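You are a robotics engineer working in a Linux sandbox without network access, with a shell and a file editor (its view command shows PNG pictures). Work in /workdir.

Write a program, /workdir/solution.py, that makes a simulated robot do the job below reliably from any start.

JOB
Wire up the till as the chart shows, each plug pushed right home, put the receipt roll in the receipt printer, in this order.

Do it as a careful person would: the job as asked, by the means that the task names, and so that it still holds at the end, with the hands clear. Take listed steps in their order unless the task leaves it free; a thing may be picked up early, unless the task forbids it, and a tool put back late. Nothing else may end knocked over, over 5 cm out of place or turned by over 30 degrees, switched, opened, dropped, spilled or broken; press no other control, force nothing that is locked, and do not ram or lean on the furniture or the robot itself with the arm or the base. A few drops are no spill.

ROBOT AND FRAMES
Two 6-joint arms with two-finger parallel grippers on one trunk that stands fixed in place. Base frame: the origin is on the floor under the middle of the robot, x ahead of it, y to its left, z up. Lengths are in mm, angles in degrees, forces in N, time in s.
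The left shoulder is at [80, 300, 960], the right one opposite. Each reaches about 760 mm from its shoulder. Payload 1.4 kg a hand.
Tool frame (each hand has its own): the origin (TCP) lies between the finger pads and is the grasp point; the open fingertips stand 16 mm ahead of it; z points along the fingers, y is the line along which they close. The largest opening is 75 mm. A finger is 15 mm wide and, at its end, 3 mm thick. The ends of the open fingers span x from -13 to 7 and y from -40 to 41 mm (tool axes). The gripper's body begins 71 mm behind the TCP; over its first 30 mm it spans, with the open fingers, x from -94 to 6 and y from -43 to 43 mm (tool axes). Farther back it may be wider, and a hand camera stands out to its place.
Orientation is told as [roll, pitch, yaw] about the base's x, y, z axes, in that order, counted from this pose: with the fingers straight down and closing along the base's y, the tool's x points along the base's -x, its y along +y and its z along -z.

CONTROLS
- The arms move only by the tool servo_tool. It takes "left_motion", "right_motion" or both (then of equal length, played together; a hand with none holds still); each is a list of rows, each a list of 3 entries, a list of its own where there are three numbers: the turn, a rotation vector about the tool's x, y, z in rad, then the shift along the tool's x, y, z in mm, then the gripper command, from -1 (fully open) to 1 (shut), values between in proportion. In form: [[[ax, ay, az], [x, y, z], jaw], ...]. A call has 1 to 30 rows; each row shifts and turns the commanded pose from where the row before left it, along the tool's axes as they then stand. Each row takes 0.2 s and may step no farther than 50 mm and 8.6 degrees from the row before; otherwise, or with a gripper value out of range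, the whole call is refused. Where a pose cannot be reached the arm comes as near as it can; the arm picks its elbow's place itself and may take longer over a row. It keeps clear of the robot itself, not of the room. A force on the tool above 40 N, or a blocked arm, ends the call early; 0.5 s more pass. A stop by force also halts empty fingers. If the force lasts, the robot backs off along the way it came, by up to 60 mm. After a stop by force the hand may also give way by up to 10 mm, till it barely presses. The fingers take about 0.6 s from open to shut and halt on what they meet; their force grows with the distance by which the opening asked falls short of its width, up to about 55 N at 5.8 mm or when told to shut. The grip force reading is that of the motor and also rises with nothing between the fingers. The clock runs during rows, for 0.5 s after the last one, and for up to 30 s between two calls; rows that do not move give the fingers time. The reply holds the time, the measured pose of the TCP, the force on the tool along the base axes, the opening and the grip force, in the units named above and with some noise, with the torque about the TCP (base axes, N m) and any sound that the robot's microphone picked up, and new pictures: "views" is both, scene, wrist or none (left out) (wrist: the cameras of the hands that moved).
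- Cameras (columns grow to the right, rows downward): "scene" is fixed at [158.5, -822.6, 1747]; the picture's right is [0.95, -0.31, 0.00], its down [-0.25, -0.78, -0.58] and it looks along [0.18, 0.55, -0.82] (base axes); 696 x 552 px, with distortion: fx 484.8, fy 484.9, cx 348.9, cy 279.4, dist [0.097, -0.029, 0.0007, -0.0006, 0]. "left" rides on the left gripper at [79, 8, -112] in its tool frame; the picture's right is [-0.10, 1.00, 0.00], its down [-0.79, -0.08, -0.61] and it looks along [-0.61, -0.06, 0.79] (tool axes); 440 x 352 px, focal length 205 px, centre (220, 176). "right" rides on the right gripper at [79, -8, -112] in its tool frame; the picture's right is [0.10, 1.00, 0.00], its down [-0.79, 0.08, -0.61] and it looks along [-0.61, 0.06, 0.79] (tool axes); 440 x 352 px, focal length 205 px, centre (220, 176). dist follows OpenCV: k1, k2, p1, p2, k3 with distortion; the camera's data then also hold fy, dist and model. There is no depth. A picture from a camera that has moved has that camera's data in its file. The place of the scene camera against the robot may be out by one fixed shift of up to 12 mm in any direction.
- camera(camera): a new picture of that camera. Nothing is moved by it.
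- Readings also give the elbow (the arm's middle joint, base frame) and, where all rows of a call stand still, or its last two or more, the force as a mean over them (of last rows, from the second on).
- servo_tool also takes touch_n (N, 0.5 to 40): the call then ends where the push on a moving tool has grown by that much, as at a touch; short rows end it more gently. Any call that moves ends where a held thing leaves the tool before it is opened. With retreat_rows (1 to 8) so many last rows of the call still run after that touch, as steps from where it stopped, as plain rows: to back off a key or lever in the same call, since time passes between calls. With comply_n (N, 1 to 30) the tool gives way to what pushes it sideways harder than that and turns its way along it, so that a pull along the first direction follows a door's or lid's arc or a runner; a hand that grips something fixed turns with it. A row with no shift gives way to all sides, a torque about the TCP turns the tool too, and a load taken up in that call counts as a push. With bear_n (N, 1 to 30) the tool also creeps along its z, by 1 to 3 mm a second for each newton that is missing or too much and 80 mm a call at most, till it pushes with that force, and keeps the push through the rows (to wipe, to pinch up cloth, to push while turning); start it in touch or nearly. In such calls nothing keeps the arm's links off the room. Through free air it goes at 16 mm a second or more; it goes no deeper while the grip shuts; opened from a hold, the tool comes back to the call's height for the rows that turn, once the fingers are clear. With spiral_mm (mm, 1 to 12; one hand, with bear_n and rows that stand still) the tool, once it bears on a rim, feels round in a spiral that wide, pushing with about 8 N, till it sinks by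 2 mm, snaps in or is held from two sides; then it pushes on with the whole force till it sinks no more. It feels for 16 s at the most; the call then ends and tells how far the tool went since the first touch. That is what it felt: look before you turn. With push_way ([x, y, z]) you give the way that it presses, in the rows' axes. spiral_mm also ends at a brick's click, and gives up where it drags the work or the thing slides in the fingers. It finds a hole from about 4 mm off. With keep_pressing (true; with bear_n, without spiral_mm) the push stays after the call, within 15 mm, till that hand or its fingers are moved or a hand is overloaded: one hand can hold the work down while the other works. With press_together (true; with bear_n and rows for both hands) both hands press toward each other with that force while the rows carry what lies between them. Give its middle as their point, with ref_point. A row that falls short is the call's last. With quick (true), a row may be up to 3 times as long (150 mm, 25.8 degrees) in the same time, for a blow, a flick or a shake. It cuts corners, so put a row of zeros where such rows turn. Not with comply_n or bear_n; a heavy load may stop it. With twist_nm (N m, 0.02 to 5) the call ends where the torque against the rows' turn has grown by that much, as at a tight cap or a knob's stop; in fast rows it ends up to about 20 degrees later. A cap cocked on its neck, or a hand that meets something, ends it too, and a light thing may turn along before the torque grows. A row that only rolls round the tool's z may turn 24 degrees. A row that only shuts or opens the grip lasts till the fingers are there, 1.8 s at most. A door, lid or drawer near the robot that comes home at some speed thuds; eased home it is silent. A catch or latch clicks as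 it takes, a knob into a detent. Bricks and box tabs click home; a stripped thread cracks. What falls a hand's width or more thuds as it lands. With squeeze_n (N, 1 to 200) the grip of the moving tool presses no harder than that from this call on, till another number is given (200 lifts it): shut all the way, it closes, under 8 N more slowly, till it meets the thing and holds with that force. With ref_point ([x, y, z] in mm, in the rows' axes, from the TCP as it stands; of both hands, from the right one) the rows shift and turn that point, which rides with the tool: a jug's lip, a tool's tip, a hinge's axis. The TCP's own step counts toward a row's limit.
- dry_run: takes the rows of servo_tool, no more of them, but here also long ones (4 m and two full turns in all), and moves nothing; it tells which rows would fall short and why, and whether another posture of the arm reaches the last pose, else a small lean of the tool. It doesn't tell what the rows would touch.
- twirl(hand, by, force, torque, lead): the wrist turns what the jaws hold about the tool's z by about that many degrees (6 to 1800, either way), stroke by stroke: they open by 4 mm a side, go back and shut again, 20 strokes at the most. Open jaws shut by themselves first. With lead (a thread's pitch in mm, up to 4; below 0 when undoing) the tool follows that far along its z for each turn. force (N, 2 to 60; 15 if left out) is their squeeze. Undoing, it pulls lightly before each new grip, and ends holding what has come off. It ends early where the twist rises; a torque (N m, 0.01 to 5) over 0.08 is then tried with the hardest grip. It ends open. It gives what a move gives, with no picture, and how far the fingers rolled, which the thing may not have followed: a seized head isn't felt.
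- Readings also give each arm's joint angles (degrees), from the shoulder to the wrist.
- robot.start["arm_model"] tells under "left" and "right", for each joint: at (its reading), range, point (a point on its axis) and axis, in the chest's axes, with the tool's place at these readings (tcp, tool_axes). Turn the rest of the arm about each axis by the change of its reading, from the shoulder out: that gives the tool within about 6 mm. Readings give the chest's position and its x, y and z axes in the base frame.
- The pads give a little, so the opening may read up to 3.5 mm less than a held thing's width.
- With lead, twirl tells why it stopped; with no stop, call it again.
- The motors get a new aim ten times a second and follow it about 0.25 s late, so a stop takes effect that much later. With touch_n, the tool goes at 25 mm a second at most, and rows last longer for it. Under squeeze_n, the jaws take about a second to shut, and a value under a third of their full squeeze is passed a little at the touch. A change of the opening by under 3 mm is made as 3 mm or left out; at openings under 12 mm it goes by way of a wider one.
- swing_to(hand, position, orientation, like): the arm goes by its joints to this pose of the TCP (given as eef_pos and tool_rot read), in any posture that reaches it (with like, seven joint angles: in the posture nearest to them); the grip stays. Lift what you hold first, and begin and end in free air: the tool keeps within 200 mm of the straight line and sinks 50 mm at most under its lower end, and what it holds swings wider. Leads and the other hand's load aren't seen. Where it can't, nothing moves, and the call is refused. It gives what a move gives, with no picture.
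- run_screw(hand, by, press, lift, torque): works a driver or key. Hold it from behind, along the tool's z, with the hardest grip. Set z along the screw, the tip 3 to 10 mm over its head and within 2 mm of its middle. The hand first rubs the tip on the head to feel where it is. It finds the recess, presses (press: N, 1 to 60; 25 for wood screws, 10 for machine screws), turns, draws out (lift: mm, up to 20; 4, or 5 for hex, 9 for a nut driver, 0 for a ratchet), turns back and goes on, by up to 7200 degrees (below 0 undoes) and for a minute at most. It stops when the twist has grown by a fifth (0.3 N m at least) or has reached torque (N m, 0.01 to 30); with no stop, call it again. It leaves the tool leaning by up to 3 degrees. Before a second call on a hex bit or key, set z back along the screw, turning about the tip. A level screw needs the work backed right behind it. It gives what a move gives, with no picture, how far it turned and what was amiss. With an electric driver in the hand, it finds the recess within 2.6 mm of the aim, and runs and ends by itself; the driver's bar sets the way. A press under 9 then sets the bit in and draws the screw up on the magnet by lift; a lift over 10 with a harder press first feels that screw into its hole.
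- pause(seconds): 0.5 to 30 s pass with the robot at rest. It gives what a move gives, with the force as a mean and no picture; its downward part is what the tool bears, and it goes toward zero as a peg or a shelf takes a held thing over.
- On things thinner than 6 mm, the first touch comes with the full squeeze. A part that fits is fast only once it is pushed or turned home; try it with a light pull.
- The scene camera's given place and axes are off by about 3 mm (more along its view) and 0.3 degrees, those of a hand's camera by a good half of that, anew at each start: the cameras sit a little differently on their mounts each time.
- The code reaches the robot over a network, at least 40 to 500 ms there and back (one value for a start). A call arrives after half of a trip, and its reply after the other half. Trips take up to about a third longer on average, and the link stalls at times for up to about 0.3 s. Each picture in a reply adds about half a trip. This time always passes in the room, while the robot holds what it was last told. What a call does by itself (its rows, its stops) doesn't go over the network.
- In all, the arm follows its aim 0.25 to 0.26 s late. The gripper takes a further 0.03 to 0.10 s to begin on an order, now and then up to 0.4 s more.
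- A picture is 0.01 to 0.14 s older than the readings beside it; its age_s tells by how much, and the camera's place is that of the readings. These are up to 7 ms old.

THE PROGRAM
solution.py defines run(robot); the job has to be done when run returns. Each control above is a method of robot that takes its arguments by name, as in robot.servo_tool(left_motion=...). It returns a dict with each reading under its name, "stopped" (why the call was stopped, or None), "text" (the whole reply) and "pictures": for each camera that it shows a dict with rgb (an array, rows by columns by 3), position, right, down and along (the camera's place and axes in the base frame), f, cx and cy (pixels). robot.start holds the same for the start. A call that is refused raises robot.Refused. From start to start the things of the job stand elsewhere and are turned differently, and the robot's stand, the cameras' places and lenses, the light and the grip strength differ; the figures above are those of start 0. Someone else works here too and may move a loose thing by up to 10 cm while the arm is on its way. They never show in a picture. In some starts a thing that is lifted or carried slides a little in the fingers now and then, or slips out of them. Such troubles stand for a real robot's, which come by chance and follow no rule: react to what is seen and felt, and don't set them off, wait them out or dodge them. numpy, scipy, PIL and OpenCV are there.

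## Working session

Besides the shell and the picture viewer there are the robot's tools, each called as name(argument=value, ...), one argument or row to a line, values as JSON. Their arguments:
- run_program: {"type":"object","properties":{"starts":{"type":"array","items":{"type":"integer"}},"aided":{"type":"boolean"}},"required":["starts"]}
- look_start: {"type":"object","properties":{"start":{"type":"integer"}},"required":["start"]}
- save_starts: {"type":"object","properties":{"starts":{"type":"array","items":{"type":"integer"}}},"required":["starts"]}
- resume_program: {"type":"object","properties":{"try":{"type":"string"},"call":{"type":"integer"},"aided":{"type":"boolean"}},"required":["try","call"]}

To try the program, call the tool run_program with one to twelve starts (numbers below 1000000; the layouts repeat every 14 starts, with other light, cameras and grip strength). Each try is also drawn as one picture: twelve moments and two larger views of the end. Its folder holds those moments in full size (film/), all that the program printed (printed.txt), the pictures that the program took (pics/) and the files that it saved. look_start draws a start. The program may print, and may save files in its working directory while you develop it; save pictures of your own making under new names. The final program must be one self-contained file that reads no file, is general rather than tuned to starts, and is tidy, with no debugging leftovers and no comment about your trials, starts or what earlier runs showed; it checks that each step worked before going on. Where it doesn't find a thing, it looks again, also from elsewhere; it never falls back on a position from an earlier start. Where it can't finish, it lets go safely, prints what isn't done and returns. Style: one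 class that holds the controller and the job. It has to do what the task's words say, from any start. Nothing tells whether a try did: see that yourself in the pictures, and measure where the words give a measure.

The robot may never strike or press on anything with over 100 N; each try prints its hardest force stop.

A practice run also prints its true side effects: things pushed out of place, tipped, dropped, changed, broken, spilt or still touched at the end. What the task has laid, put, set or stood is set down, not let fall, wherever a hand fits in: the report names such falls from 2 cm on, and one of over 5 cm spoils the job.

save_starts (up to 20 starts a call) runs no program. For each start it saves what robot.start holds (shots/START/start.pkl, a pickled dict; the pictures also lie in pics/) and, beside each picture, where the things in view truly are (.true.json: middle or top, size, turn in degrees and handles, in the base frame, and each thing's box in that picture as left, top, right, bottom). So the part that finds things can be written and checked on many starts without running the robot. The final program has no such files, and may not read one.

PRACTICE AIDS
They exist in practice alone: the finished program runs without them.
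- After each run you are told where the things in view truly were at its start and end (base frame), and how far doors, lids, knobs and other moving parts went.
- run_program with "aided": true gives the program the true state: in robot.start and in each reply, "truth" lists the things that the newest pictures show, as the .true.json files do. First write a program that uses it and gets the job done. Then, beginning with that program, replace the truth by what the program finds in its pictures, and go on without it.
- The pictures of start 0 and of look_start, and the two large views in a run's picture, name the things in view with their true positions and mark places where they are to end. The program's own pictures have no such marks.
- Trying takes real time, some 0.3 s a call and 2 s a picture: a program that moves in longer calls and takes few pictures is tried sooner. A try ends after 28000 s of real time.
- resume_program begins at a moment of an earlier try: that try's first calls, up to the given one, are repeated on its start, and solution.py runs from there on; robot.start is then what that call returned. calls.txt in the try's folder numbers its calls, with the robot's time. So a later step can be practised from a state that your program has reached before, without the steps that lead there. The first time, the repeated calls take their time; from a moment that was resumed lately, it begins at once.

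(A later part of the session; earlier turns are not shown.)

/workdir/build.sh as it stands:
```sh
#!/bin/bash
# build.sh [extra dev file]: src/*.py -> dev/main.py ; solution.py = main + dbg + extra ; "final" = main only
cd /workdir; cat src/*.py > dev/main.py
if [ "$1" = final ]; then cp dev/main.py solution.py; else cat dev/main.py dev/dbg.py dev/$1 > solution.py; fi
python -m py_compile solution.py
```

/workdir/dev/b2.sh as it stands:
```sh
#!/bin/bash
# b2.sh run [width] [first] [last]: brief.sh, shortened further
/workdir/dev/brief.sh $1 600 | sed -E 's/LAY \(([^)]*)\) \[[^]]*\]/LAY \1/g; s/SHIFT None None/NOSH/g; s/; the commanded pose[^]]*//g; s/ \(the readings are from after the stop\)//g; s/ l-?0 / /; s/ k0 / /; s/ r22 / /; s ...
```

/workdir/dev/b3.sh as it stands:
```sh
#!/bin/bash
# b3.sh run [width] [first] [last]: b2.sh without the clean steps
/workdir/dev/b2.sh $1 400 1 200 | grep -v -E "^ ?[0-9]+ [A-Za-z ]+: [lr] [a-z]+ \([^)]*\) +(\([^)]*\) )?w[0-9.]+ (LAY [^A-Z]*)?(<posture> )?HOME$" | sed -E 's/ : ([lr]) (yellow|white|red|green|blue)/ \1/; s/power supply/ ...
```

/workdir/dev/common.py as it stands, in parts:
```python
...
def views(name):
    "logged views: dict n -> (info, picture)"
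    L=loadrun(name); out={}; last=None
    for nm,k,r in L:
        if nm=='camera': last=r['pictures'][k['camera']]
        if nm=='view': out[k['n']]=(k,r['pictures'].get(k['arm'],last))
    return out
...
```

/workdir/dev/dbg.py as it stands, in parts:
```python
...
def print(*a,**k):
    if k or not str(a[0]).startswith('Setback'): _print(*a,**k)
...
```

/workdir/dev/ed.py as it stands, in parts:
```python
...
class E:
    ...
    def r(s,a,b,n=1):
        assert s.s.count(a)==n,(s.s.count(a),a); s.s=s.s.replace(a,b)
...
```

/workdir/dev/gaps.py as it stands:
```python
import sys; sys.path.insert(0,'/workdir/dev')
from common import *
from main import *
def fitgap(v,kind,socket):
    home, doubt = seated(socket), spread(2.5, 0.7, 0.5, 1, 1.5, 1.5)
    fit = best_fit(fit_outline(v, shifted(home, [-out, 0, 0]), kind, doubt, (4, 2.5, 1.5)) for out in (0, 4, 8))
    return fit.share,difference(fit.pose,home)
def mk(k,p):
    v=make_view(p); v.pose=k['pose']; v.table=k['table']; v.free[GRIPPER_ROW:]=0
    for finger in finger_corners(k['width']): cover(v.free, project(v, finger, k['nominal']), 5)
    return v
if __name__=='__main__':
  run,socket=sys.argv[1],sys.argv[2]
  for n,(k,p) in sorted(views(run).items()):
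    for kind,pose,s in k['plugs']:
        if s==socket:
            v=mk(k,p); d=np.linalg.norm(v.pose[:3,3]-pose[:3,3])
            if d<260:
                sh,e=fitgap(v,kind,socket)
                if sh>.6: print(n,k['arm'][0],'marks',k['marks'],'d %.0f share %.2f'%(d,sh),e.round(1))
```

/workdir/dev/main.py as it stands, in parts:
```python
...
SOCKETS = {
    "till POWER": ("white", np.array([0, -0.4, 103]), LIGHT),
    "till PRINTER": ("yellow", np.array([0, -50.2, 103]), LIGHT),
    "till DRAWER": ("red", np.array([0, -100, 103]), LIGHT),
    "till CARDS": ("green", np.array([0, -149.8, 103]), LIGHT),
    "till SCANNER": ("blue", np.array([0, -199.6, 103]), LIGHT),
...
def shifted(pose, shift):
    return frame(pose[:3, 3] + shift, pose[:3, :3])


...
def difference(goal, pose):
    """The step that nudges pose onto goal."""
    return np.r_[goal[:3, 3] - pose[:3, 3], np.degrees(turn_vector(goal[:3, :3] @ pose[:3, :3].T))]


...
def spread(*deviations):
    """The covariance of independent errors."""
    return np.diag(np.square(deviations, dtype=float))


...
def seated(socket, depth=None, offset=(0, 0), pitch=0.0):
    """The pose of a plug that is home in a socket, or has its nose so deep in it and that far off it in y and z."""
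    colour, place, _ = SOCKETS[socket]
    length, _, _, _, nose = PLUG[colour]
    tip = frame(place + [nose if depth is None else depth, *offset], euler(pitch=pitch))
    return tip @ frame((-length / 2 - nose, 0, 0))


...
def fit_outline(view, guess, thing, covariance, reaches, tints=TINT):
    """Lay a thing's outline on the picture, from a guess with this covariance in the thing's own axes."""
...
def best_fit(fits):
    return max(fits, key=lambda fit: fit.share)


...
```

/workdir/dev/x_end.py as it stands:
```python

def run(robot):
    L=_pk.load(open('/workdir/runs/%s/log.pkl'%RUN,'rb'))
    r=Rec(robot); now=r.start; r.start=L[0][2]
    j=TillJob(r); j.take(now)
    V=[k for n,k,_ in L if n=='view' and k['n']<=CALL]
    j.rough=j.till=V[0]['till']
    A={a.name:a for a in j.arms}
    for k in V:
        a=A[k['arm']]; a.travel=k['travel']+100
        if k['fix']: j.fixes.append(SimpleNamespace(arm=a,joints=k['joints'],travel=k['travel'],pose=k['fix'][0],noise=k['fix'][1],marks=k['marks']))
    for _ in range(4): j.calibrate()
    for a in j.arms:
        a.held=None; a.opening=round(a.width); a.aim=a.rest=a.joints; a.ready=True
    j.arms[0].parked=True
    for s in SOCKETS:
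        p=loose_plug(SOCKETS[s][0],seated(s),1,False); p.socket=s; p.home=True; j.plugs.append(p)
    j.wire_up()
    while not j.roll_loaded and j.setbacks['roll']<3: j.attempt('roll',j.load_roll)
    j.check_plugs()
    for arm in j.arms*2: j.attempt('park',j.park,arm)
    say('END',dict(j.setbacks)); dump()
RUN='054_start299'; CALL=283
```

run_program(
  starts=[401,415,429,443,457,471,310,312,313,314,315,316],
)

```text
start 401: the program ran to its end; ended at 1217 s after 465 calls; force stops 1, the hardest at 40 N; side effects: none; picture: runs/058_start401/film.png
truly, at the start (base frame, mm): white lead middle [303.0, 418.0, 744.0]; white plug middle [393.0, 269.0, 746.0], turned -146.0 degrees; yellow lead middle [284.0, 453.0, 743.0]; yellow plug middle [433.0, 362.0, 747.0], turned -122.0 degrees; yellow plug middle [136.0, 546.0, 747.0], turned 55.0 degrees; red lead middle [571.0, 170.0, 743.0]; red plug middle [447.0, 295.0, 747.0], turned 45.0 degrees; red plug middle [694.0, 46.0, 747.0], turned -135.0 degrees; green lead middle [472.0, 138.0, 743.0]; green plug middle [339.0, 250.0, 745.0], turned 50.0 degrees; green plug middle [605.0, 27.0, 745.0], turned -130.0 degrees; blue lead middle [573.0, 72.0, 743.0]; blue plug middle [471.0, 214.0, 745.0], turned 34.0 degrees; blue plug middle [664.0, -74.0, 745.0], turned -146.0 degrees; receipt roll middle [159.0, 619.0, 769.0], turned 45.0 degrees
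truly, at the end (base frame, mm): white lead middle [282.0, 445.0, 790.0]; white plug middle [243.0, 575.0, 770.0], turned -44.0 degrees; white plug middle [409.0, 409.0, 843.0], turned -45.0 degrees; yellow lead middle [317.0, 385.0, 801.0]; yellow plug middle [446.0, 375.0, 843.0], turned -45.0 degrees; yellow plug middle [319.0, 502.0, 780.0], turned -45.0 degrees; red lead middle [439.0, 251.0, 789.0]; red plug middle [480.0, 339.0, 843.0], turned -45.0 degrees; red plug middle [523.0, 297.0, 780.0], turned -45.0 degrees; green lead middle [499.0, 195.0, 806.0]; green plug middle [623.0, 194.0, 781.0], turned -49.0 degrees; green plug middle [515.0, 303.0, 843.0], turned -45.0 degrees; blue lead middle [568.0, 150.0, 792.0]; blue plug middle [701.0, 116.0, 780.0], turned -48.0 degrees; blue plug middle [551.0, 268.0, 843.0], turned -45.0 degrees; receipt roll middle [371.0, 552.0, 804.0], turned 45.0 degrees
The till is wired up and the roll is in the printer.

start 415: the program ran to its end; ended at 1248 s after 432 calls; force stops 0; side effects: none; picture: runs/058_start415/film.png
truly, at the start (base frame, mm): white lead middle [303.0, 418.0, 744.0]; white plug middle [393.0, 269.0, 746.0], turned -146.0 degrees; white plug middle [222.0, 572.0, 746.0], turned 30.0 degrees; yellow lead middle [284.0, 453.0, 743.0]; yellow plug middle [433.0, 362.0, 747.0], turned -122.0 degrees; yellow plug middle [136.0, 546.0, 747.0], turned 55.0 degrees; red lead middle [571.0, 170.0, 743.0]; red plug middle [447.0, 295.0, 747.0], turned 45.0 degrees; red plug middle [694.0, 46.0, 747.0], turned -135.0 degrees; green lead middle [472.0, 138.0, 743.0]; green plug middle [339.0, 250.0, 745.0], turned 50.0 degrees; green plug middle [605.0, 27.0, 745.0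], turned -130.0 degrees; blue lead middle [573.0, 72.0, 743.0]; blue plug middle [471.0, 214.0, 745.0], turned 34.0 degrees; blue plug middle [664.0, -74.0, 745.0], turned -146.0 degrees; receipt roll middle [159.0, 619.0, 769.0], turned 45.0 degrees
truly, at the end (base frame, mm): white lead middle [281.0, 445.0, 791.0]; white plug middle [243.0, 575.0, 770.0], turned -44.0 degrees; white plug middle [409.0, 409.0, 843.0], turned -46.0 degrees; yellow lead middle [317.0, 385.0, 802.0]; yellow plug middle [446.0, 375.0, 843.0], turned -45.0 degrees; yellow plug middle [318.0, 502.0, 780.0], turned -45.0 degrees; red lead middle [433.0, 256.0, 791.0]; red plug middle [481.0, 340.0, 843.0], turned -45.0 degrees; red plug middle [523.0, 297.0, 780.0], turned -45.0 degrees; green lead middle [501.0, 194.0, 803.0]; green plug middle [625.0, 193.0, 780.0], turned -45.0 degrees; green plug middle [515.0, 303.0, 843.0], turned -45.0 degrees; blue lead middle [570.0, 150.0, 791.0]; blue plug middle [702.0, 116.0, 780.0], turned -46.0 degrees; blue plug middle [551.0, 268.0, 843.0], turned -45.0 degrees; receipt roll middle [368.0, 552.0, 804.0], turned 45.0 degrees
The till is wired up and the roll is in the printer.

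start 429: the program ran to its end; ended at 1544 s after 568 calls; force stops 0; side effects: none; picture: runs/058_start429/film.png
truly, at the start (base frame, mm): white lead middle [303.0, 418.0, 744.0]; white plug middle [393.0, 269.0, 746.0], turned -146.0 degrees; white plug middle [222.0, 572.0, 746.0], turned 30.0 degrees; yellow lead middle [284.0, 453.0, 743.0]; yellow plug middle [433.0, 362.0, 747.0], turned -122.0 degrees; yellow plug middle [136.0, 546.0, 747.0], turned 55.0 degrees; red lead middle [571.0, 170.0, 743.0]; red plug middle [447.0, 295.0, 747.0], turned 45.0 degrees; red plug middle [694.0, 46.0, 747.0], turned -135.0 degrees; green lead middle [472.0, 138.0, 743.0]; green plug middle [339.0, 250.0, 745.0], turned 50.0 degrees; green plug middle [605.0, 27.0, 745.0], turned -130.0 degrees; blue lead middle [573.0, 72.0, 743.0]; blue plug middle [471.0, 214.0, 745.0], turned 34.0 degrees; blue plug middle [664.0, -74.0, 745.0], turned -146.0 degrees; receipt roll middle [159.0, 619.0, 769.0], turned 45.0 degrees
truly, at the end (base frame, mm): white lead middle [281.0, 446.0, 789.0]; white plug middle [243.0, 575.0, 770.0], turned -44.0 degrees; white plug middle [409.0, 410.0, 843.0], turned -47.0 degrees; yellow lead middle [317.0, 382.0, 800.0]; yellow plug middle [446.0, 375.0, 843.0], turned -45.0 degrees; yellow plug middle [317.0, 502.0, 780.0], turned -45.0 degrees; red lead middle [446.0, 243.0, 794.0]; red plug middle [481.0, 340.0, 843.0], turned -45.0 degrees; red plug middle [523.0, 297.0, 780.0], turned -45.0 degrees; green lead middle [500.0, 195.0, 807.0]; green plug middle [625.0, 194.0, 780.0], turned -45.0 degrees; green plug middle [515.0, 303.0, 843.0], turned -45.0 degrees; blue lead middle [570.0, 148.0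, 793.0]; blue plug middle [702.0, 116.0, 780.0], turned -45.0 degrees; blue plug middle [550.0, 268.0, 843.0], turned -45.0 degrees; receipt roll middle [367.0, 552.0, 804.0], turned 45.0 degrees
The till is wired up and the roll is in the printer.

start 443: the program ran to its end; ended at 1273 s after 411 calls; force stops 0; side effects: none; picture: runs/058_start443/film.png
truly, at the start (base frame, mm): white lead middle [303.0, 418.0, 744.0]; white plug middle [393.0, 269.0, 746.0], turned -146.0 degrees; white plug middle [222.0, 572.0, 746.0], turned 30.0 degrees; yellow lead middle [284.0, 453.0, 743.0]; yellow plug middle [433.0, 362.0, 747.0], turned -122.0 degrees; yellow plug middle [136.0, 546.0, 747.0], turned 55.0 degrees; red lead middle [571.0, 170.0, 743.0]; red plug middle [447.0, 295.0, 747.0], turned 45.0 degrees; red plug middle [694.0, 46.0, 747.0], turned -135.0 degrees; green lead middle [472.0, 138.0, 743.0]; green plug middle [339.0, 250.0, 745.0], turned 50.0 degrees; green plug middle [605.0, 27.0, 745.0], turned -130.0 degrees; blue lead middle [573.0, 72.0, 743.0]; blue plug middle [471.0, 214.0, 745.0], turned 34.0 degrees; blue plug middle [664.0, -74.0, 745.0], turned -146.0 degrees; receipt roll middle [159.0, 619.0, 769.0], turned 45.0 degrees
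truly, at the end (base frame, mm): white lead middle [282.0, 446.0, 790.0]; white plug middle [243.0, 575.0, 770.0], turned -45.0 degrees; white plug middle [409.0, 409.0, 843.0], turned -46.0 degrees; yellow lead middle [317.0, 384.0, 800.0]; yellow plug middle [446.0, 375.0, 843.0], turned -45.0 degrees; yellow plug middle [318.0, 503.0, 780.0], turned -45.0 degrees; red lead middle [434.0, 256.0, 789.0]; red plug middle [481.0, 340.0, 843.0], turned -45.0 degrees; red plug middle [524.0, 297.0, 780.0], turned -45.0 degrees; green lead middle [501.0, 194.0, 804.0]; green plug middle [625.0, 193.0, 781.0], turned -45.0 degrees; green plug middle [515.0, 303.0, 843.0], turned -45.0 degrees; blue lead middle [568.0, 150.0, 791.0]; blue plug middle [701.0, 116.0, 780.0], turned -49.0 degrees; blue plug middle [551.0, 268.0, 843.0], turned -45.0 degrees; receipt roll middle [369.0, 552.0, 804.0], turned 45.0 degrees
The till is wired up and the roll is in the printer.

start 457: the program ran to its end; ended at 1108 s after 411 calls; force stops 0; side effects: none; picture: runs/058_start457/film.png
truly, at the start (base frame, mm): white lead middle [303.0, 418.0, 744.0]; white plug middle [393.0, 269.0, 746.0], turned -146.0 degrees; white plug middle [222.0, 572.0, 746.0], turned 30.0 degrees; yellow lead middle [284.0, 453.0, 743.0]; yellow plug middle [433.0, 362.0, 747.0], turned -122.0 degrees; yellow plug middle [136.0, 546.0, 747.0], turned 55.0 degrees; red lead middle [571.0, 170.0, 743.0]; red plug middle [447.0, 295.0, 747.0], turned 45.0 degrees; red plug middle [694.0, 46.0, 747.0], turned -135.0 degrees; green lead middle [472.0, 138.0, 743.0]; green plug middle [339.0, 250.0, 745.0], turned 50.0 degrees; green plug middle [605.0, 27.0, 745.0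], turned -130.0 degrees; blue lead middle [573.0, 72.0, 743.0]; blue plug middle [471.0, 214.0, 745.0], turned 34.0 degrees; blue plug middle [664.0, -74.0, 745.0], turned -146.0 degrees; receipt roll middle [159.0, 619.0, 769.0], turned 45.0 degrees
truly, at the end (base frame, mm): white lead middle [283.0, 446.0, 790.0]; white plug middle [243.0, 575.0, 770.0], turned -44.0 degrees; white plug middle [409.0, 409.0, 843.0], turned -45.0 degrees; yellow lead middle [317.0, 384.0, 800.0]; yellow plug middle [446.0, 375.0, 843.0], turned -45.0 degrees; yellow plug middle [318.0, 502.0, 780.0], turned -45.0 degrees; red lead middle [436.0, 253.0, 790.0]; red plug middle [481.0, 340.0, 843.0], turned -45.0 degrees; red plug middle [524.0, 297.0, 780.0], turned -45.0 degrees; green lead middle [499.0, 196.0, 809.0]; green plug middle [624.0, 194.0, 780.0], turned -47.0 degrees; green plug middle [515.0, 303.0, 843.0], turned -45.0 degrees; blue lead middle [569.0, 147.0, 794.0]; blue plug middle [702.0, 116.0, 780.0], turned -46.0 degrees; blue plug middle [550.0, 268.0, 843.0], turned -45.0 degrees; receipt roll middle [367.0, 551.0, 804.0], turned 45.0 degrees
The till is wired up and the roll is in the printer.

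start 471: the program ran to its end; ended at 1176 s after 424 calls; force stops 0; side effects: none; picture: runs/058_start471/film.png
truly, at the start (base frame, mm): white lead middle [303.0, 418.0, 744.0]; white plug middle [393.0, 269.0, 746.0], turned -146.0 degrees; white plug middle [222.0, 572.0, 746.0], turned 30.0 degrees; yellow lead middle [284.0, 453.0, 743.0]; yellow plug middle [433.0, 362.0, 747.0], turned -122.0 degrees; yellow plug middle [136.0, 546.0, 747.0], turned 55.0 degrees; red lead middle [571.0, 170.0, 743.0]; red plug middle [447.0, 295.0, 747.0], turned 45.0 degrees; red plug middle [694.0, 46.0, 747.0], turned -135.0 degrees; green lead middle [472.0, 138.0, 743.0]; green plug middle [339.0, 250.0, 745.0], turned 50.0 degrees; green plug middle [605.0, 27.0, 745.0], turned -130.0 degrees; blue lead middle [573.0, 72.0, 743.0]; blue plug middle [471.0, 214.0, 745.0], turned 34.0 degrees; blue plug middle [664.0, -74.0, 745.0], turned -146.0 degrees; receipt roll middle [159.0, 619.0, 769.0], turned 45.0 degrees
truly, at the end (base frame, mm): white lead middle [282.0, 445.0, 790.0]; white plug middle [243.0, 575.0, 770.0], turned -44.0 degrees; white plug middle [409.0, 409.0, 843.0], turned -45.0 degrees; yellow lead middle [317.0, 384.0, 800.0]; yellow plug middle [446.0, 375.0, 843.0], turned -45.0 degrees; yellow plug middle [318.0, 502.0, 781.0], turned -44.0 degrees; red lead middle [431.0, 259.0, 792.0]; green lead middle [501.0, 193.0, 806.0]; green plug middle [624.0, 194.0, 780.0], turned -45.0 degrees; blue lead middle [571.0, 148.0, 791.0]; blue plug middle [702.0, 116.0, 780.0], turned -45.0 degrees; blue plug middle [550.0, 268.0, 843.0], turned -45.0 degrees; receipt roll middle [368.0, 551.0, 804.0], turned 45.0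 degrees; receipt printer top [368.0, 552.0, 780.0], turned -45.0 degrees; wiring chart middle [446.0, 832.0, 873.0], turned -44.0 degrees
The till is wired up and the roll is in the printer.

start 310: the program ran to its end; ended at 1120 s after 347 calls; force stops 0; side effects: none; picture: runs/058_start310/film.png
truly, at the start (base frame, mm): white lead middle [327.0, 206.0, 743.0]; white plug middle [347.0, 33.0, 746.0], turned -173.0 degrees; white plug middle [307.0, 378.0, 746.0], turned 7.0 degrees; yellow lead middle [419.0, 111.0, 743.0]; yellow plug middle [445.0, -62.0, 747.0], turned -171.0 degrees; yellow plug middle [393.0, 285.0, 747.0], turned 8.0 degrees; red lead middle [469.0, -342.0, 743.0]; red plug middle [459.0, -167.0, 747.0], turned 3.0 degrees; red plug middle [479.0, -517.0, 747.0], turned -177.0 degrees; green lead middle [313.0, -277.0, 743.0]; green plug middle [310.0, -103.0, 745.0], turned 1.0 degrees; green plug middle [316.0, -450.0, 745.0], turned -179.0 degrees; blue lead middle [415.0, -340.0, 743.0]; blue plug middle [393.0, -168.0, 745.0], turned 7.0 degrees; blue plug middle [437.0, -512.0, 745.0], turned -173.0 degrees; receipt roll middle [450.0, 325.0, 769.0], turned 0.0 degrees
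truly, at the end (base frame, mm): white lead middle [412.0, 118.0, 797.0]; white plug middle [479.0, 0.0, 843.0], turned -90.0 degrees; white plug middle [479.0, 235.0, 770.0], turned -89.0 degrees; yellow lead middle [397.0, 46.0, 796.0]; yellow plug middle [481.0, -50.0, 843.0], turned -90.0 degrees; yellow plug middle [481.0, 130.0, 780.0], turned -90.0 degrees; red lead middle [388.0, -126.0, 792.0]; red plug middle [481.0, -160.0, 780.0], turned -90.0 degrees; red plug middle [481.0, -100.0, 843.0], turned -90.0 degrees; green lead middle [396.0, -220.0, 789.0]; green plug middle [479.0, -150.0, 843.0], turned -90.0 degrees; green plug middle [478.0, -305.0, 780.0], turned -90.0 degrees; blue lead middle [413.0, -299.0, 787.0]; blue plug middle [478.0, -200.0, 843.0], turned -90.0 degrees; blue plug middle [478.0, -415.0, 780.0], turned -90.0 degrees; receipt roll middle [550.0, 128.0, 804.0], turned 0.0 degrees
The till is wired up and the roll is in the printer.

start 312: the program ran to its end; ended at 1213 s after 455 calls; force stops 0; side effects: none; picture: runs/058_start312/film.png
truly, at the start (base frame, mm): white lead middle [378.0, 143.0, 743.0]; white plug middle [376.0, -31.0, 746.0], turned 179.0 degrees; white plug middle [380.0, 317.0, 746.0], turned -1.0 degrees; yellow lead middle [530.0, 190.0, 743.0]; yellow plug middle [511.0, 13.0, 747.0], turned 178.0 degrees; yellow plug middle [523.0, 363.0, 747.0], turned -2.0 degrees; red lead middle [495.0, -411.0, 743.0]; red plug middle [512.0, -237.0, 747.0], turned -6.0 degrees; red plug middle [478.0, -586.0, 747.0], turned 174.0 degrees; green lead middle [358.0, -284.0, 743.0]; green plug middle [352.0, -110.0, 745.0], turned 2.0 degrees; green plug middle [364.0, -457.0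, 745.0], turned -178.0 degrees; blue lead middle [435.0, -314.0, 743.0]; blue plug middle [440.0, -140.0, 745.0], turned -2.0 degrees; blue plug middle [430.0, -487.0, 745.0], turned 178.0 degrees; receipt roll middle [500.0, 275.0, 769.0], turned 0.0 degrees
truly, at the end (base frame, mm): white lead middle [462.0, 68.0, 797.0]; white plug middle [528.0, -50.0, 843.0], turned -90.0 degrees; white plug middle [529.0, 185.0, 770.0], turned -90.0 degrees; yellow lead middle [486.0, -21.0, 826.0]; yellow plug middle [531.0, -100.0, 843.0], turned -90.0 degrees; yellow plug middle [530.0, 81.0, 780.0], turned -91.0 degrees; red lead middle [438.0, -174.0, 793.0]; red plug middle [531.0, -210.0, 780.0], turned -90.0 degrees; red plug middle [531.0, -150.0, 843.0], turned -90.0 degrees; green lead middle [448.0, -265.0, 787.0]; green plug middle [529.0, -200.0, 843.0], turned -90.0 degrees; green plug middle [528.0, -355.0, 780.0], turned -90.0 degrees; blue lead middle [464.0, -347.0, 787.0]; blue plug middle [528.0, -250.0, 843.0], turned -90.0 degrees; blue plug middle [528.0, -465.0, 780.0], turned -90.0 degrees; receipt roll middle [599.0, 81.0, 804.0], turned 0.0 degrees
The till is wired up and the roll is in the printer.

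start 313: the program ran to its end; ended at 1397 s after 494 calls; force stops 0; side effects: none; picture: runs/058_start313/film.png
truly, at the start (base frame, mm): white lead middle [315.0, 7.0, 743.0]; white plug middle [318.0, -167.0, 746.0], turned -179.0 degrees; white plug middle [311.0, 181.0, 746.0], turned 1.0 degrees; yellow lead middle [408.0, 86.0, 743.0]; yellow plug middle [379.0, 259.0, 747.0], turned 10.0 degrees; red lead middle [429.0, -407.0, 744.0]; red plug middle [400.0, -234.0, 747.0], turned 9.0 degrees; red plug middle [454.0, -580.0, 747.0], turned -174.0 degrees; green lead middle [309.0, -409.0, 743.0]; green plug middle [296.0, -236.0, 745.0], turned 4.0 degrees; green plug middle [322.0, -582.0, 745.0], turned -176.0 degrees; blue lead middle [433.0, -424.0, 743.0]; blue plug middle [464.0, -253.0, 745.0], turned -10.0 degrees; blue plug middle [401.0, -594.0, 745.0], turned 169.0 degrees; receipt roll middle [450.0, 225.0, 769.0], turned 0.0 degrees; wiring chart middle [827.0, 170.0, 873.0], turned -91.0 degrees
truly, at the end (base frame, mm): white lead middle [412.0, 17.0, 796.0]; white plug middle [479.0, -100.0, 843.0], turned -90.0 degrees; white plug middle [479.0, 134.0, 770.0], turned -88.0 degrees; yellow lead middle [397.0, -54.0, 794.0]; yellow plug middle [480.0, -150.0, 843.0], turned -90.0 degrees; yellow plug middle [480.0, 30.0, 780.0], turned -90.0 degrees; red lead middle [387.0, -225.0, 791.0]; red plug middle [480.0, -200.0, 843.0], turned -90.0 degrees; red plug middle [481.0, -260.0, 780.0], turned -90.0 degrees; green lead middle [397.0, -317.0, 787.0]; green plug middle [478.0, -250.0, 843.0], turned -90.0 degrees; green plug middle [478.0, -405.0, 780.0], turned -90.0 degrees; blue lead middle [413.0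, -398.0, 788.0]; blue plug middle [478.0, -300.0, 843.0], turned -90.0 degrees; blue plug middle [478.0, -515.0, 780.0], turned -90.0 degrees; receipt roll middle [550.0, 33.0, 804.0], turned 0.0 degrees
The till is wired up and the roll is in the printer.

start 314: the program ran to its end; ended at 1217 s after 457 calls; force stops 0; side effects: none; picture: runs/058_start314/film.png
truly, at the start (base frame, mm): white lead middle [414.0, 64.0, 743.0]; white plug middle [434.0, -109.0, 746.0], turned -173.0 degrees; white plug middle [394.0, 236.0, 746.0], turned 7.0 degrees; yellow lead middle [457.0, -13.0, 743.0]; yellow plug middle [456.0, -188.0, 747.0], turned 180.0 degrees; yellow plug middle [459.0, 163.0, 747.0], turned -1.0 degrees; red lead middle [425.0, -375.0, 743.0]; red plug middle [406.0, -202.0, 747.0], turned 5.0 degrees; red plug middle [444.0, -548.0, 747.0], turned -175.0 degrees; green lead middle [350.0, -300.0, 743.0]; green plug middle [353.0, -127.0, 745.0], turned -1.0 degrees; green plug middle [347.0, -474.0, 745.0], turned 179.0 degrees; blue lead middle [416.0, -447.0, 744.0]; blue plug middle [447.0, -276.0, 746.0], turned -12.0 degrees; receipt roll middle [450.0, 275.0, 769.0], turned 0.0 degrees; receipt printer top [550.0, 80.0, 780.0], turned -90.0 degrees
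truly, at the end (base frame, mm): white lead middle [412.0, 68.0, 795.0]; white plug middle [479.0, 185.0, 770.0], turned -90.0 degrees; white plug middle [479.0, -50.0, 842.0], turned -90.0 degrees; yellow lead middle [398.0, -6.0, 792.0]; yellow plug middle [481.0, -100.0, 843.0], turned -90.0 degrees; yellow plug middle [480.0, 80.0, 780.0], turned -89.0 degrees; red lead middle [388.0, -171.0, 793.0]; red plug middle [480.0, -210.0, 780.0], turned -90.0 degrees; red plug middle [481.0, -150.0, 843.0], turned -90.0 degrees; green lead middle [399.0, -264.0, 785.0]; green plug middle [479.0, -200.0, 843.0], turned -90.0 degrees; green plug middle [478.0, -355.0, 780.0], turned -90.0 degrees; blue lead middle [414.0, -348.0, 788.0]; blue plug middle [478.0, -250.0, 843.0], turned -90.0 degrees; blue plug middle [479.0, -465.0, 780.0], turned -90.0 degrees; receipt roll middle [553.0, 82.0, 804.0], turned 0.0 degrees
The till is wired up and the roll is in the printer.

start 315: the program ran to its end; ended at 955 s after 361 calls; force stops 0; side effects: none; picture: runs/058_start315/film.png
truly, at the start (base frame, mm): white lead middle [333.0, 107.0, 743.0]; white plug middle [322.0, -65.0, 746.0], turned -180.0 degrees; white plug middle [382.0, 268.0, 746.0], turned -26.0 degrees; yellow lead middle [372.0, 9.0, 743.0]; yellow plug middle [368.0, -165.0, 747.0], turned -180.0 degrees; yellow plug middle [397.0, 180.0, 747.0], turned -15.0 degrees; red lead middle [444.0, -424.0, 743.0]; red plug middle [428.0, -249.0, 747.0], turned 6.0 degrees; red plug middle [462.0, -598.0, 747.0], turned -174.0 degrees; green lead middle [303.0, -464.0, 743.0]; green plug middle [288.0, -291.0, 745.0], turned 5.0 degrees; green plug middle [318.0, -637.0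, 745.0], turned -175.0 degrees; blue lead middle [330.0, -391.0, 743.0]; blue plug middle [301.0, -220.0, 745.0], turned 10.0 degrees; blue plug middle [358.0, -562.0, 745.0], turned -170.0 degrees; receipt roll middle [450.0, 225.0, 769.0], turned 0.0 degrees
truly, at the end (base frame, mm): white lead middle [412.0, 18.0, 794.0]; white plug middle [479.0, -100.0, 842.0], turned -90.0 degrees; yellow lead middle [398.0, -55.0, 791.0]; yellow plug middle [481.0, -150.0, 843.0], turned -90.0 degrees; yellow plug middle [480.0, 30.0, 780.0], turned -90.0 degrees; red lead middle [387.0, -222.0, 790.0]; red plug middle [481.0, -200.0, 843.0], turned -90.0 degrees; red plug middle [480.0, -260.0, 780.0], turned -90.0 degrees; green lead middle [399.0, -313.0, 786.0]; green plug middle [479.0, -250.0, 843.0], turned -90.0 degrees; green plug middle [479.0, -405.0, 780.0], turned -90.0 degrees; blue lead middle [414.0, -398.0, 788.0]; blue plug middle [479.0, -300.0, 843.0], turned -90.0 degrees; blue plug middle [479.0, -515.0, 780.0], turned -90.0 degrees; receipt roll middle [550.0, 30.0, 804.0], turned -1.0 degrees; receipt printer top [550.0, 30.0, 780.0], turned -90.0 degrees
The till is wired up and the roll is in the printer.

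start 316: the program ran to its end; ended at 932 s after 340 calls; force stops 0; side effects: none; picture: runs/058_start316/film.png
truly, at the start (base frame, mm): white lead middle [306.0, 188.0, 743.0]; white plug middle [312.0, 15.0, 746.0], turned -178.0 degrees; white plug middle [301.0, 362.0, 746.0], turned 2.0 degrees; yellow lead middle [376.0, 136.0, 743.0]; yellow plug middle [365.0, -39.0, 747.0], turned 176.0 degrees; yellow plug middle [388.0, 311.0, 747.0], turned -4.0 degrees; red lead middle [458.0, -291.0, 743.0]; red plug middle [450.0, -116.0, 747.0], turned 3.0 degrees; red plug middle [467.0, -466.0, 747.0], turned -177.0 degrees; green lead middle [309.0, -271.0, 743.0]; green plug middle [299.0, -97.0, 745.0], turned 3.0 degrees; green plug middle [319.0, -444.0, 745.0], turned -177.0 degrees; blue lead middle [372.0, -287.0, 743.0]; blue plug middle [360.0, -114.0, 745.0], turned 4.0 degrees; blue plug middle [383.0, -460.0, 745.0], turned -176.0 degrees; receipt roll middle [450.0, 325.0, 769.0], turned 0.0 degrees
truly, at the end (base frame, mm): white lead middle [412.0, 118.0, 795.0]; white plug middle [479.0, 0.0, 842.0], turned -90.0 degrees; white plug middle [479.0, 235.0, 770.0], turned -89.0 degrees; yellow lead middle [397.0, 45.0, 793.0]; yellow plug middle [481.0, 130.0, 780.0], turned -90.0 degrees; red lead middle [388.0, -115.0, 795.0]; red plug middle [481.0, -160.0, 780.0], turned -90.0 degrees; green lead middle [397.0, -217.0, 788.0]; green plug middle [479.0, -305.0, 780.0], turned -90.0 degrees; blue lead middle [413.0, -299.0, 789.0]; blue plug middle [479.0, -200.0, 843.0], turned -90.0 degrees; blue plug middle [479.0, -415.0, 780.0], turned -90.0 degrees; receipt roll middle [553.0, 131.0, 804.0], turned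 0.0 degrees; receipt printer top [550.0, 130.0, 780.0], turned -90.0 degrees
The till is wired up and the roll is in the printer.
```

```bash
cd /workdir; for s in 401 443 457 429 313 312 314; do echo $s; grep -E "  out |firm|SETBACK (gap|check)" runs/058_start$s/dbg.txt | awk '{$2=""; printf "%s;", $0} END {print ""}' | sed -E 's/till [A-Z]+ 0\.[0-5][0-9] [0-9.]+;//g; s/[0-9]+  ( |$)//g; s/  +/ /g' | cut -c1-1000; done; for s in 401 443 429 313 314 312; do dev/b3.sh 058_start$s 150; done
```

```text
401
346 power supply 0.34 0.97;348 receipt printer 0.09 1.00;350 till POWER 0.84 0.69;352 till POWER 1.27 0.48;354 till POWER 0.93 0.53;356 358 360 362 cash drawer 0 0.60;364 till SCANNER 0.95 1.00;366 till SCANNER 0.91 1.00;368 370 card reader 1.01 0.98;372 card reader 1.38 1.00;374 card reader 0.45 0.96;376 scanner 0.70 0.89;376 firm_up till POWER 0.84;394 power supply 0.52 0.84;396 receipt printer 0.21 1.00;398 till POWER 1.38 0.67;400 402 404 406 till CARDS 1.40 0.95;408 till CARDS 1.17 0.95;410 412 cash drawer 0.14 0.80;414 till SCANNER 1.25 1.00;416 till SCANNER 0.85 1.00;418 420 card reader 0.87 0.82;422 card reader 1.38 0.96;424 card reader 0.46 0.88;426 scanner 0.88 0.92;428 scanner 0.56 0.89;
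443
369 power supply 0.43 1.00;371 receipt printer 0.39 1.00;373 375 377 379 381 cash drawer 0.33 0.90;383 385 card reader 0.20 1.00;387 scanner 1.07 0.96;389 scanner 0.82 0.94;391 scanner 0.59 0.86;
457
371 power supply 0.28 1.00;373 receipt printer 0.15 1.00;375 377 379 381 383 cash drawer 0.00 0.82;385 till SCANNER 0.70 1.00;387 card reader 0.47 1.00;389 scanner 0.08 0.92;
429
51 power supply 0.63 1.00;277 cash drawer 4.06 1.00;279 cash drawer 4.57 1.00;281 cash drawer 4.50 0.98;492 power supply 1.18 1.00;494 power supply 1.19 1.00;496 power supply 1.13 0.95;498 receipt printer 0.57 1.00;500 till POWER 0.66 0.92;502 504 506 508 cash drawer 0.96 0.88;510 512 card reader 0.05 1.00;514 scanner 0.11 0.96;514 firm_up power supply 1.13;530 power supply 0.65 1.00;532 receipt printer 0.71 1.00;534 till POWER 0.68 1.00;536 538 540 542 cash drawer 0.37 0.88;544 546 card reader 0.07 1.00;548 scanner 0.35 0.92;
313
408 power supply 0.97 1.00;410 power supply 0.56 0.95;412 receipt printer 0.97 1.00;414 receipt printer 0.96 1.00;416 receipt printer 0.82 0.95;419 till POWER 0.90 0.92;421 till POWER 0.93 0.75;423 425 427 429 431 cash drawer 0.05 1.00;433 435 card reader 0.12 1.00;437 scanner 0.22 1.00;437 firm_up receipt printer 0.82;455 power supply 0.80 1.00;457 receipt printer 0.17 1.00;460 till POWER 0.71 0.68;462 464 466 468 cash drawer 0.23 1.00;470 472 card reader 0.16 1.00;474 scanner 0.36 0.98;
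312
328 power supply 0.24 1.00;330 receipt printer 0.85 1.00;332 receipt printer 1.14 0.93;334 receipt printer 1.08 1.00;336 till POWER 0 0.54;339 341 343 345 cash drawer 0.39 0.97;347 349 card reader 0.08 1.00;351 scanner 0.32 0.98;351 firm_up receipt printer 0.85;369 power supply 2.34 0.97;371 power supply 0.01 0.92;373 receipt printer 0.79 1.00;375 till POWER 0 0.62;378 380 382 384 cash drawer 1.17 0.97;386 388 card reader 0.15 1.00;390 scanner 0.49 1.00;390 firm_up cash drawer 1.17;390 gap : the plug in the cash drawer socket cannot be gripped [49.9, 49.9];393 power supply 0.23 1.00;395 receipt printer 0.36 1.00;397 400 402 404 406 cash drawer 0.91 0.97;408 410 card reader 0.14 1.00;412 scanner 0.58 0.95;412 firm_up cash drawer 0.91;412 gap : the plug in the cash drawer socket cannot be gripped [49.9, 49.9];415 power supply 0.24 1.00;417 receipt printer 0.60 1.00;419 422 424 426 428 cash drawer 0.93 0.97;430 432 card reader 0.11 1.00;434 scanner 0.18 0.98;
314
106 receipt printer 0.49 1.00;109 till PRINTER inf 0.00;111 till PRINTER inf 0.15;113 till PRINTER inf 0.05;115 till PRINTER inf 0.00;117 till PRINTER inf 0.05;119 till PRINTER inf 0.05;412 power supply 0.41 1.00;414 receipt printer 0.53 1.00;417 till POWER 4.34 0.82;419 till POWER 1.62 0.65;421 423 425 427 429 cash drawer 0.04 1.00;431 433 card reader 0.10 1.00;435 scanner 0.55 1.00;
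 74 printer l (-112 290/99) (t14 s-15) w15.0 LAY -135 -121/-70 <blocked> M HOME
 171 DRAWER l (-110 -434/-76)  w15.0 HOME SH(-195 -375/-98)
 195 scanner l (-178 -525/-98) (t50 r14 s-45) w0.8
 265 scanner l (-16 -305 40/0) (t55 l-30 s-3) w18.8 <pop'> HOME
 321 cr l (-201 -340/-85) (t43 k12 s-3) w15.8 HOME out 0 0.60 !! firm_up POWER 0.84
 376 gap l (-17 -0 103/0)  w12.2
 428 roll (-42 338 32/-1) SB the roll is not where it was
 431 roll (-46 326 32/-1) w56.8 <the held thing left the tool> SB the roll slipped out of the fingers
 446 roll (-46 325 34/-1) w56.8 464 BAY ok 0.69
 465 END 1216.70 real 801 cpu 91 {'scanner': 1, 'roll': 2}
 48 POWER l (-127 -14/-64) (t35 k-12 s-7) SB missed SH(-77 -45/-77)
 60 POWER l (-127 -15/-77) (t35 k-20 r14 s-45) SB lies tipped SH(-81 -49/-79)
 62 POWER l (-131 -19/-79)R-18 (t50 k-20 r14 s-45) SB is not where it was
 177 DRAWER l (-91 -410/-58)  w15.0 HOME SH(-195 -404/-99)
 200 scanner l (-178 -524/-99) (t50 r14 s-45) w1.6
 267 scanner l (-16 -305 40/0) (t55 l-30 s-7) w18.9 <pop'> HOME
 296 cr l (-148 -398/-86) (t43 k12 s-3) w15.7 LAY -185 -373/-70 HOME SH(-194 -362/-120)
 326 cr l (-219 -332/-90) (t20 r12 s0 u6.05) w16.0
 391 roll (-42 330 32/-0) w57.0 410 BAY ok 0.83
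 411 END 1273.20 real 816 cpu 96 {'POWER': 3, 'scanner': 1, 'cr': 1}
 20 psu l (-127 -91/-100) (t14 s-15) w12.0 LAY -135 -16/-70 <blocked (outside)> <blocked (outside)> <blocked (outside)> !! ['blocked (outside);
 91 printer l (-112 289/99) (t14 s-15) w15.1 LAY -135 -121/-70 <blocked> M <blocked> M SB sits askew in the fingers
 201 drawer l (-70 -461/-88) (t48.5 s-10) w14.6 LAY -110 -374/-70 HOME SH(-97 -369/-71)
 228 DRAWER l (-122 -369/-71) (t35 s0 u7.7) SB otherface NOSH
 239 DRAWER l (-16 -160 40/0) (t48.5 s-10) w15.1 <pop'> LAY -110 -374/-70 275 STUCK M !! reseat out 4.06 1.00 out 4.57 1.00 out 4.50 0.98
 297 DRAWER l (-111 -417/-65)  w15.1 HOME SH(-195 -402/-101)
 321 scanner l (-177 -522/-101) (t50 r14 s-45) w0.3
 390 scanner l (-16 -305 40/0) (t55 l-30 s-3) w18.8 <pop'> HOME
 446 cr l (-212 -335/-88) (t43 k12 s-3) w15.7 M HOME !! firm_up psu 1.13
 514 gap l (-17 235 30/0) (t27 s-10) w12.0 <blocked>
 548 roll (-41 332 30/0) w56.8 567 BAY ok 0.90
 568 END 1544.30 real 1034 cpu 107 {'printer': 1, 'DRAWER': 2, 'red': 1, 'scanner': 1}
 51 PRINTER r (-138 -60/-55)  SB otherface SH(-109 -65/-113) 145.00
 62 PRINTER r (-134 -65/-53)R90 (t0 k180 s0) SB has moved SH(-119 -84/-115) 145.00
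 65 PRINTER r (-144 -54/-55)R87 (t0 k180 r12 s0) w13.0
 80 PRINTER r (-139 -60/-56)  SB otherface SH(-113 -64/-115) 145.00
 92 PRINTER r (-138 -64/-55)R90 (t0 k180 s0) SB has moved
 95 PRINTER r (-16 130 40/0)  w15.0 <pop'> LAY -150 -112/-70 HOME
 152 psu r (-181 280/89) (t43 k-12 s-3) w12.0 LAY -162 -1/-70 M M HOME
 384 SCANNER r (-128 -672/-69)  w15.8 HOME !! firm_up printer 0.82
 437 gap l (-17 130 40/0)  w15.0
 474 roll (-47 321 33/-0) w56.9 493 BAY ok 0.66
 494 END 1396.90 real 903 cpu 85 {'PRINTER': 6, 'yellow': 1}
 SH(-70 183/88)
 21 printer l (-35 213/88) (t20 l10 k180 s0) w15.0
 65 PRINTER r (-125 -139/-83) (t43 k12 r12 s1) w15.2 HOME SH(-160 -179/-82)
 88 psu r (-60 -59/-82) (t35 l-18 k180 s0) <pop'> w13.6 OUT !! reseat OUT
 119 PRINTER r (-19 -50 103/0)  SB is not where it was
 125 PRINTER r (-85 -114/-52)  w15.2 HOME SH(-121 -197/-84)
 151 psu r (-171 -167/-84) (t20 k180 s0 u7.15) w12.0
 221 drawer r (-93 -156/96) (t48.5 k-12 s-10) w15.2 LAY -110 -424/-70 HOME SH(-70 -431/-72)
 249 DRAWER r (-95 -431/-72) (t20 s0 u7.7) w14.7
 342 scanner r (-105 -511/-77) (t48.5 s-3) w16.1 LAY -135 -666/-70 M HOME
 387 SCANNER r (-141 -663/-70)  w15.9 HOME out 4.34 0.82
 435 roll (-47 323 33/-0) w56.8 456 BAY ok 0.58
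 457 END 1216.80 real 828 cpu 80 {'PRINTER': 1, 'psu': 1}
 102 POWER r (-135 1/-59) (t43 k12 r12 s-3) w11.9 HOME SH(-70 -219/84)
 126 drawer r (-32 -189/84) (t35 l-18 s0) w15.1
 284 SCANNER r (-136 -669/-71)  w15.7 M HOME out 0 0.54 !! firm_up printer 0.85
 351 gap l (-17 130 40/0) (t43 s-10) w15.1 out 2.34 0.97 out 0 0.62 !! firm_up drawer 1.17 SB the plug in the drawer socket cannot be gripped !! firm_
 434 roll (-47 325 29/-1) w56.8 454 BAY ok 0.65
 455 END 1213.20 real 807 cpu 69 {'gap': 2}
```

```bash
cd /workdir/dev && cat > yaws2.py <<'EOF'
import sys,glob,os; sys.path.insert(0,'/workdir/dev')
from gaps import *
import collections
def fitgap(v,kind,socket):
    home, doubt = seated(socket), spread(2.5, 1.2, 0.5, 1, 1.5, 4)
    fit = best_fit(fit_outline(v, shifted(home, [-out, 0, 0]), kind, doubt, (4, 2.5, 1.5)) for out in (0, 4, 8))
    return fit.share,difference(fit.pose,home)
for run in sys.argv[1:]:
    V=views(run); lines=[l.split() for l in open('/workdir/runs/%s/dbg.txt'%run) if '  out ' in l]
    D=collections.OrderedDict(); prev=None
    for l in lines:
        n=int(l[0]); s=' '.join(l[2:-2])
        if n not in V: continue
        if s!=prev: D[s]=[]
        prev=s
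        k,p=V[n]; sh,e=fitgap(mk(k,p),SOCKETS[s][0],s)
        if sh>.7: D[s].append((e[5],e[0],e[1]))
    print(run[4:],'; '.join('%s %s'%(s,' '.join('%.1f/%.1f/%.1f'%x for x in v)) for s,v in D.items() if v and max(abs(x[0]) for x in v)>1.5),flush=True)
EOF
ls ../runs | grep -E "^05[478]_" | OMP_NUM_THREADS=1 xargs -P 2 -n 6 python yaws2.py | cut -c1-260
```

```text
start290 
start296 power supply 1.7/0.6/-0.3; scanner 0.1/-1.1/-0.1 1.8/-0.5/1.1 -1.0/-0.1/-0.2
start291 power supply 1.7/0.7/-0.3
start292 
start297 
start293 power supply 1.5/0.8/-0.1
start298 power supply 1.7/0.6/-0.5
start294 
start299 power supply 3.2/-0.2/-1.3
start295 
start300 
start302 power supply 1.5/0.7/-0.1
start301 
start304 
start305 
start309 
start306 
start311 
start307 
start345 
start359 
start308 receipt printer 2.0/0.3/-0.8 1.3/0.1/-0.6; till POWER -1.5/0.1/0.1; scanner -1.7/-0.8/0.2
start373 
start387 scanner -2.4/-0.3/0.2
start310 
start312 
start401 till CARDS -0.6/-0.8/0.1 2.0/-0.6/0.5 -1.2/-0.0/-0.3; card reader -3.3/-0.5/1.6 -4.0/-0.7/1.0 -2.3/0.5/0.2; scanner -3.0/0.2/0.9 -2.5/-1.3/1.4
start415 
start313 power supply 2.1/0.7/-0.5
start429 till POWER -1.6/0.3/0.8
start314 
start443 scanner -3.3/0.0/1.0 -2.5/-0.2/1.1 -2.4/-0.4/1.1
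start315 
start457 
start316 
start471 
```

```bash
cd /workdir && python - <<'EOF'
import sys; sys.path.insert(0,'/workdir/dev')
from ed import *
with E('src/d_plugs.py') as e:
    e.r('spread(2.5, 0.7, 0.5, 1, 1.5, 1.5)','spread(2.5, 1.2, 0.5, 1, 1.5, 4)')
    e.r('by_heading = 0.6 * abs','by_heading = 0.37 * abs')
EOF
grep -n "HOME" runs/058_start443/dbg.txt | tail -1; grep -n "HOME" runs/058_start401/dbg.txt | tail -1
sed -i "s/^RUN=.*/RUN='058_start443'; CALL=366/; s/j.arms\[0\].parked=True/j.arms[1].parked=True/" dev/x_end.py; ./build.sh x_end.py
```

```text
213: 367 HOME card reader
201: 344 HOME card reader
```

```bash
cd /workdir && sed -i "s/CALL=366/CALL=367/" dev/x_end.py; ./build.sh x_end.py
```

```text
(no output)
```

resume_program(
  try="058_start443",
  call=367,
)

```text
start 443: the program ran to its end; ended at 1327 s after 66 calls; force stops 0; side effects: none; picture: runs/059_start443/film.png
truly, at the start (base frame, mm): white lead middle [303.0, 418.0, 744.0]; white plug middle [393.0, 269.0, 746.0], turned -146.0 degrees; white plug middle [222.0, 572.0, 746.0], turned 30.0 degrees; yellow lead middle [284.0, 453.0, 743.0]; yellow plug middle [433.0, 362.0, 747.0], turned -122.0 degrees; yellow plug middle [136.0, 546.0, 747.0], turned 55.0 degrees; red lead middle [571.0, 170.0, 743.0]; red plug middle [447.0, 295.0, 747.0], turned 45.0 degrees; red plug middle [694.0, 46.0, 747.0], turned -135.0 degrees; green lead middle [472.0, 138.0, 743.0]; green plug middle [339.0, 250.0, 745.0], turned 50.0 degrees; green plug middle [605.0, 27.0, 745.0], turned -130.0 degrees; blue lead middle [573.0, 72.0, 743.0]; blue plug middle [471.0, 214.0, 745.0], turned 34.0 degrees; blue plug middle [664.0, -74.0, 745.0], turned -146.0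 degrees; receipt roll middle [159.0, 619.0, 769.0], turned 45.0 degrees
truly, at the end (base frame, mm): white lead middle [282.0, 446.0, 790.0]; white plug middle [243.0, 575.0, 770.0], turned -45.0 degrees; white plug middle [409.0, 409.0, 843.0], turned -46.0 degrees; yellow lead middle [317.0, 384.0, 800.0]; yellow plug middle [446.0, 375.0, 843.0], turned -45.0 degrees; yellow plug middle [318.0, 503.0, 780.0], turned -45.0 degrees; red lead middle [434.0, 256.0, 789.0]; red plug middle [481.0, 340.0, 843.0], turned -45.0 degrees; red plug middle [524.0, 297.0, 780.0], turned -45.0 degrees; green lead middle [501.0, 194.0, 804.0]; green plug middle [625.0, 193.0, 781.0], turned -45.0 degrees; green plug middle [515.0, 303.0, 843.0], turned -45.0 degrees; blue lead middle [568.0, 150.0, 791.0]; blue plug middle [701.0, 116.0, 780.0], turned -49.0 degrees; blue plug middle [551.0, 268.0, 843.0], turned -45.0 degrees; receipt roll middle [367.0, 552.0, 804.0], turned 45.0 degrees
```

```bash
cd /workdir && grep -v "  look" runs/059_start443/dbg.txt | grep -v -E "out .* 0\.[0-5]" | cut -c1-160 | head -50; sed -i "s/^RUN=.*/RUN='058_start401'; CALL=344/" dev/x_end.py; ./build.sh x_end.py
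```

```text
  20   out scanner 1.25 0.92
  22   out scanner 0.74 0.96
  24   table roll (-46 336 33 / -1)
  24 WORK roll (-46 336 33 / -1)
  33   picked w 57.00
  43 BAY ok 0.89
  63   out scanner 0.95 0.96
  65   out scanner 0.72 0.98
  66 END {}
```

resume_program(
  try="058_start401",
  call=344,
)

```text
start 401: the program ran to its end; ended at 1126 s after 81 calls; force stops 1, the hardest at 40 N; side effects: none; picture: runs/060_start401/film.png
truly, at the start (base frame, mm): white lead middle [303.0, 418.0, 744.0]; white plug middle [393.0, 269.0, 746.0], turned -146.0 degrees; yellow lead middle [284.0, 453.0, 743.0]; yellow plug middle [433.0, 362.0, 747.0], turned -122.0 degrees; yellow plug middle [136.0, 546.0, 747.0], turned 55.0 degrees; red lead middle [571.0, 170.0, 743.0]; red plug middle [447.0, 295.0, 747.0], turned 45.0 degrees; red plug middle [694.0, 46.0, 747.0], turned -135.0 degrees; green lead middle [472.0, 138.0, 743.0]; green plug middle [339.0, 250.0, 745.0], turned 50.0 degrees; green plug middle [605.0, 27.0, 745.0], turned -130.0 degrees; blue lead middle [573.0, 72.0, 743.0]; blue plug middle [471.0, 214.0, 745.0], turned 34.0 degrees; blue plug middle [664.0, -74.0, 745.0], turned -146.0 degrees; receipt roll middle [159.0, 619.0, 769.0], turned 45.0 degrees
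truly, at the end (base frame, mm): white lead middle [282.0, 445.0, 789.0]; white plug middle [243.0, 575.0, 770.0], turned -44.0 degrees; white plug middle [409.0, 409.0, 842.0], turned -46.0 degrees; yellow lead middle [317.0, 385.0, 800.0]; yellow plug middle [446.0, 375.0, 843.0], turned -45.0 degrees; yellow plug middle [319.0, 502.0, 780.0], turned -45.0 degrees; red lead middle [439.0, 251.0, 789.0]; red plug middle [480.0, 339.0, 843.0], turned -45.0 degrees; red plug middle [523.0, 297.0, 780.0], turned -45.0 degrees; green lead middle [499.0, 195.0, 806.0]; green plug middle [623.0, 194.0, 781.0], turned -49.0 degrees; green plug middle [515.0, 303.0, 843.0], turned -45.0 degrees; blue lead middle [568.0, 150.0, 792.0]; blue plug middle [701.0, 116.0, 780.0], turned -48.0 degrees; blue plug middle [551.0, 268.0, 843.0], turned -45.0 degrees; receipt roll middle [369.0, 552.0, 804.0], turned 45.0 degrees
```

```bash
cd /workdir && grep -v "  look" runs/060_start401/dbg.txt | grep -v -E "out .* 0\.[0-5]" | cut -c1-160 | head -60
```

```text
   2   out power supply 0.86 0.94
   4   out power supply 2.11 0.74
   6   out power supply 0.77 0.80
  10   out till POWER 0.80 0.66
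  14   out till DRAWER 0.62 1.00
  22   out card reader 1.22 0.98
  24   out card reader 1.65 0.80
  26   out card reader 0.79 1.00
  28   out scanner 1.06 0.88
  30   out scanner 0.68 0.96
  32   table roll (-47 335 33 / -1)
  32 WORK roll (-47 335 33 / -1)
  40   picked w 57.00
  50 BAY ok 0.67
  52   out power supply 0.94 0.90
  54   out power supply 0.70 0.93
  64   out till CARDS 1.42 0.98
  66   out till CARDS 0.61 1.00
  72   out card reader 1.11 0.97
  74   out card reader 1.38 0.84
  76   out card reader 0.98 0.98
  78   out scanner 1.07 0.94
  81 END {}
```

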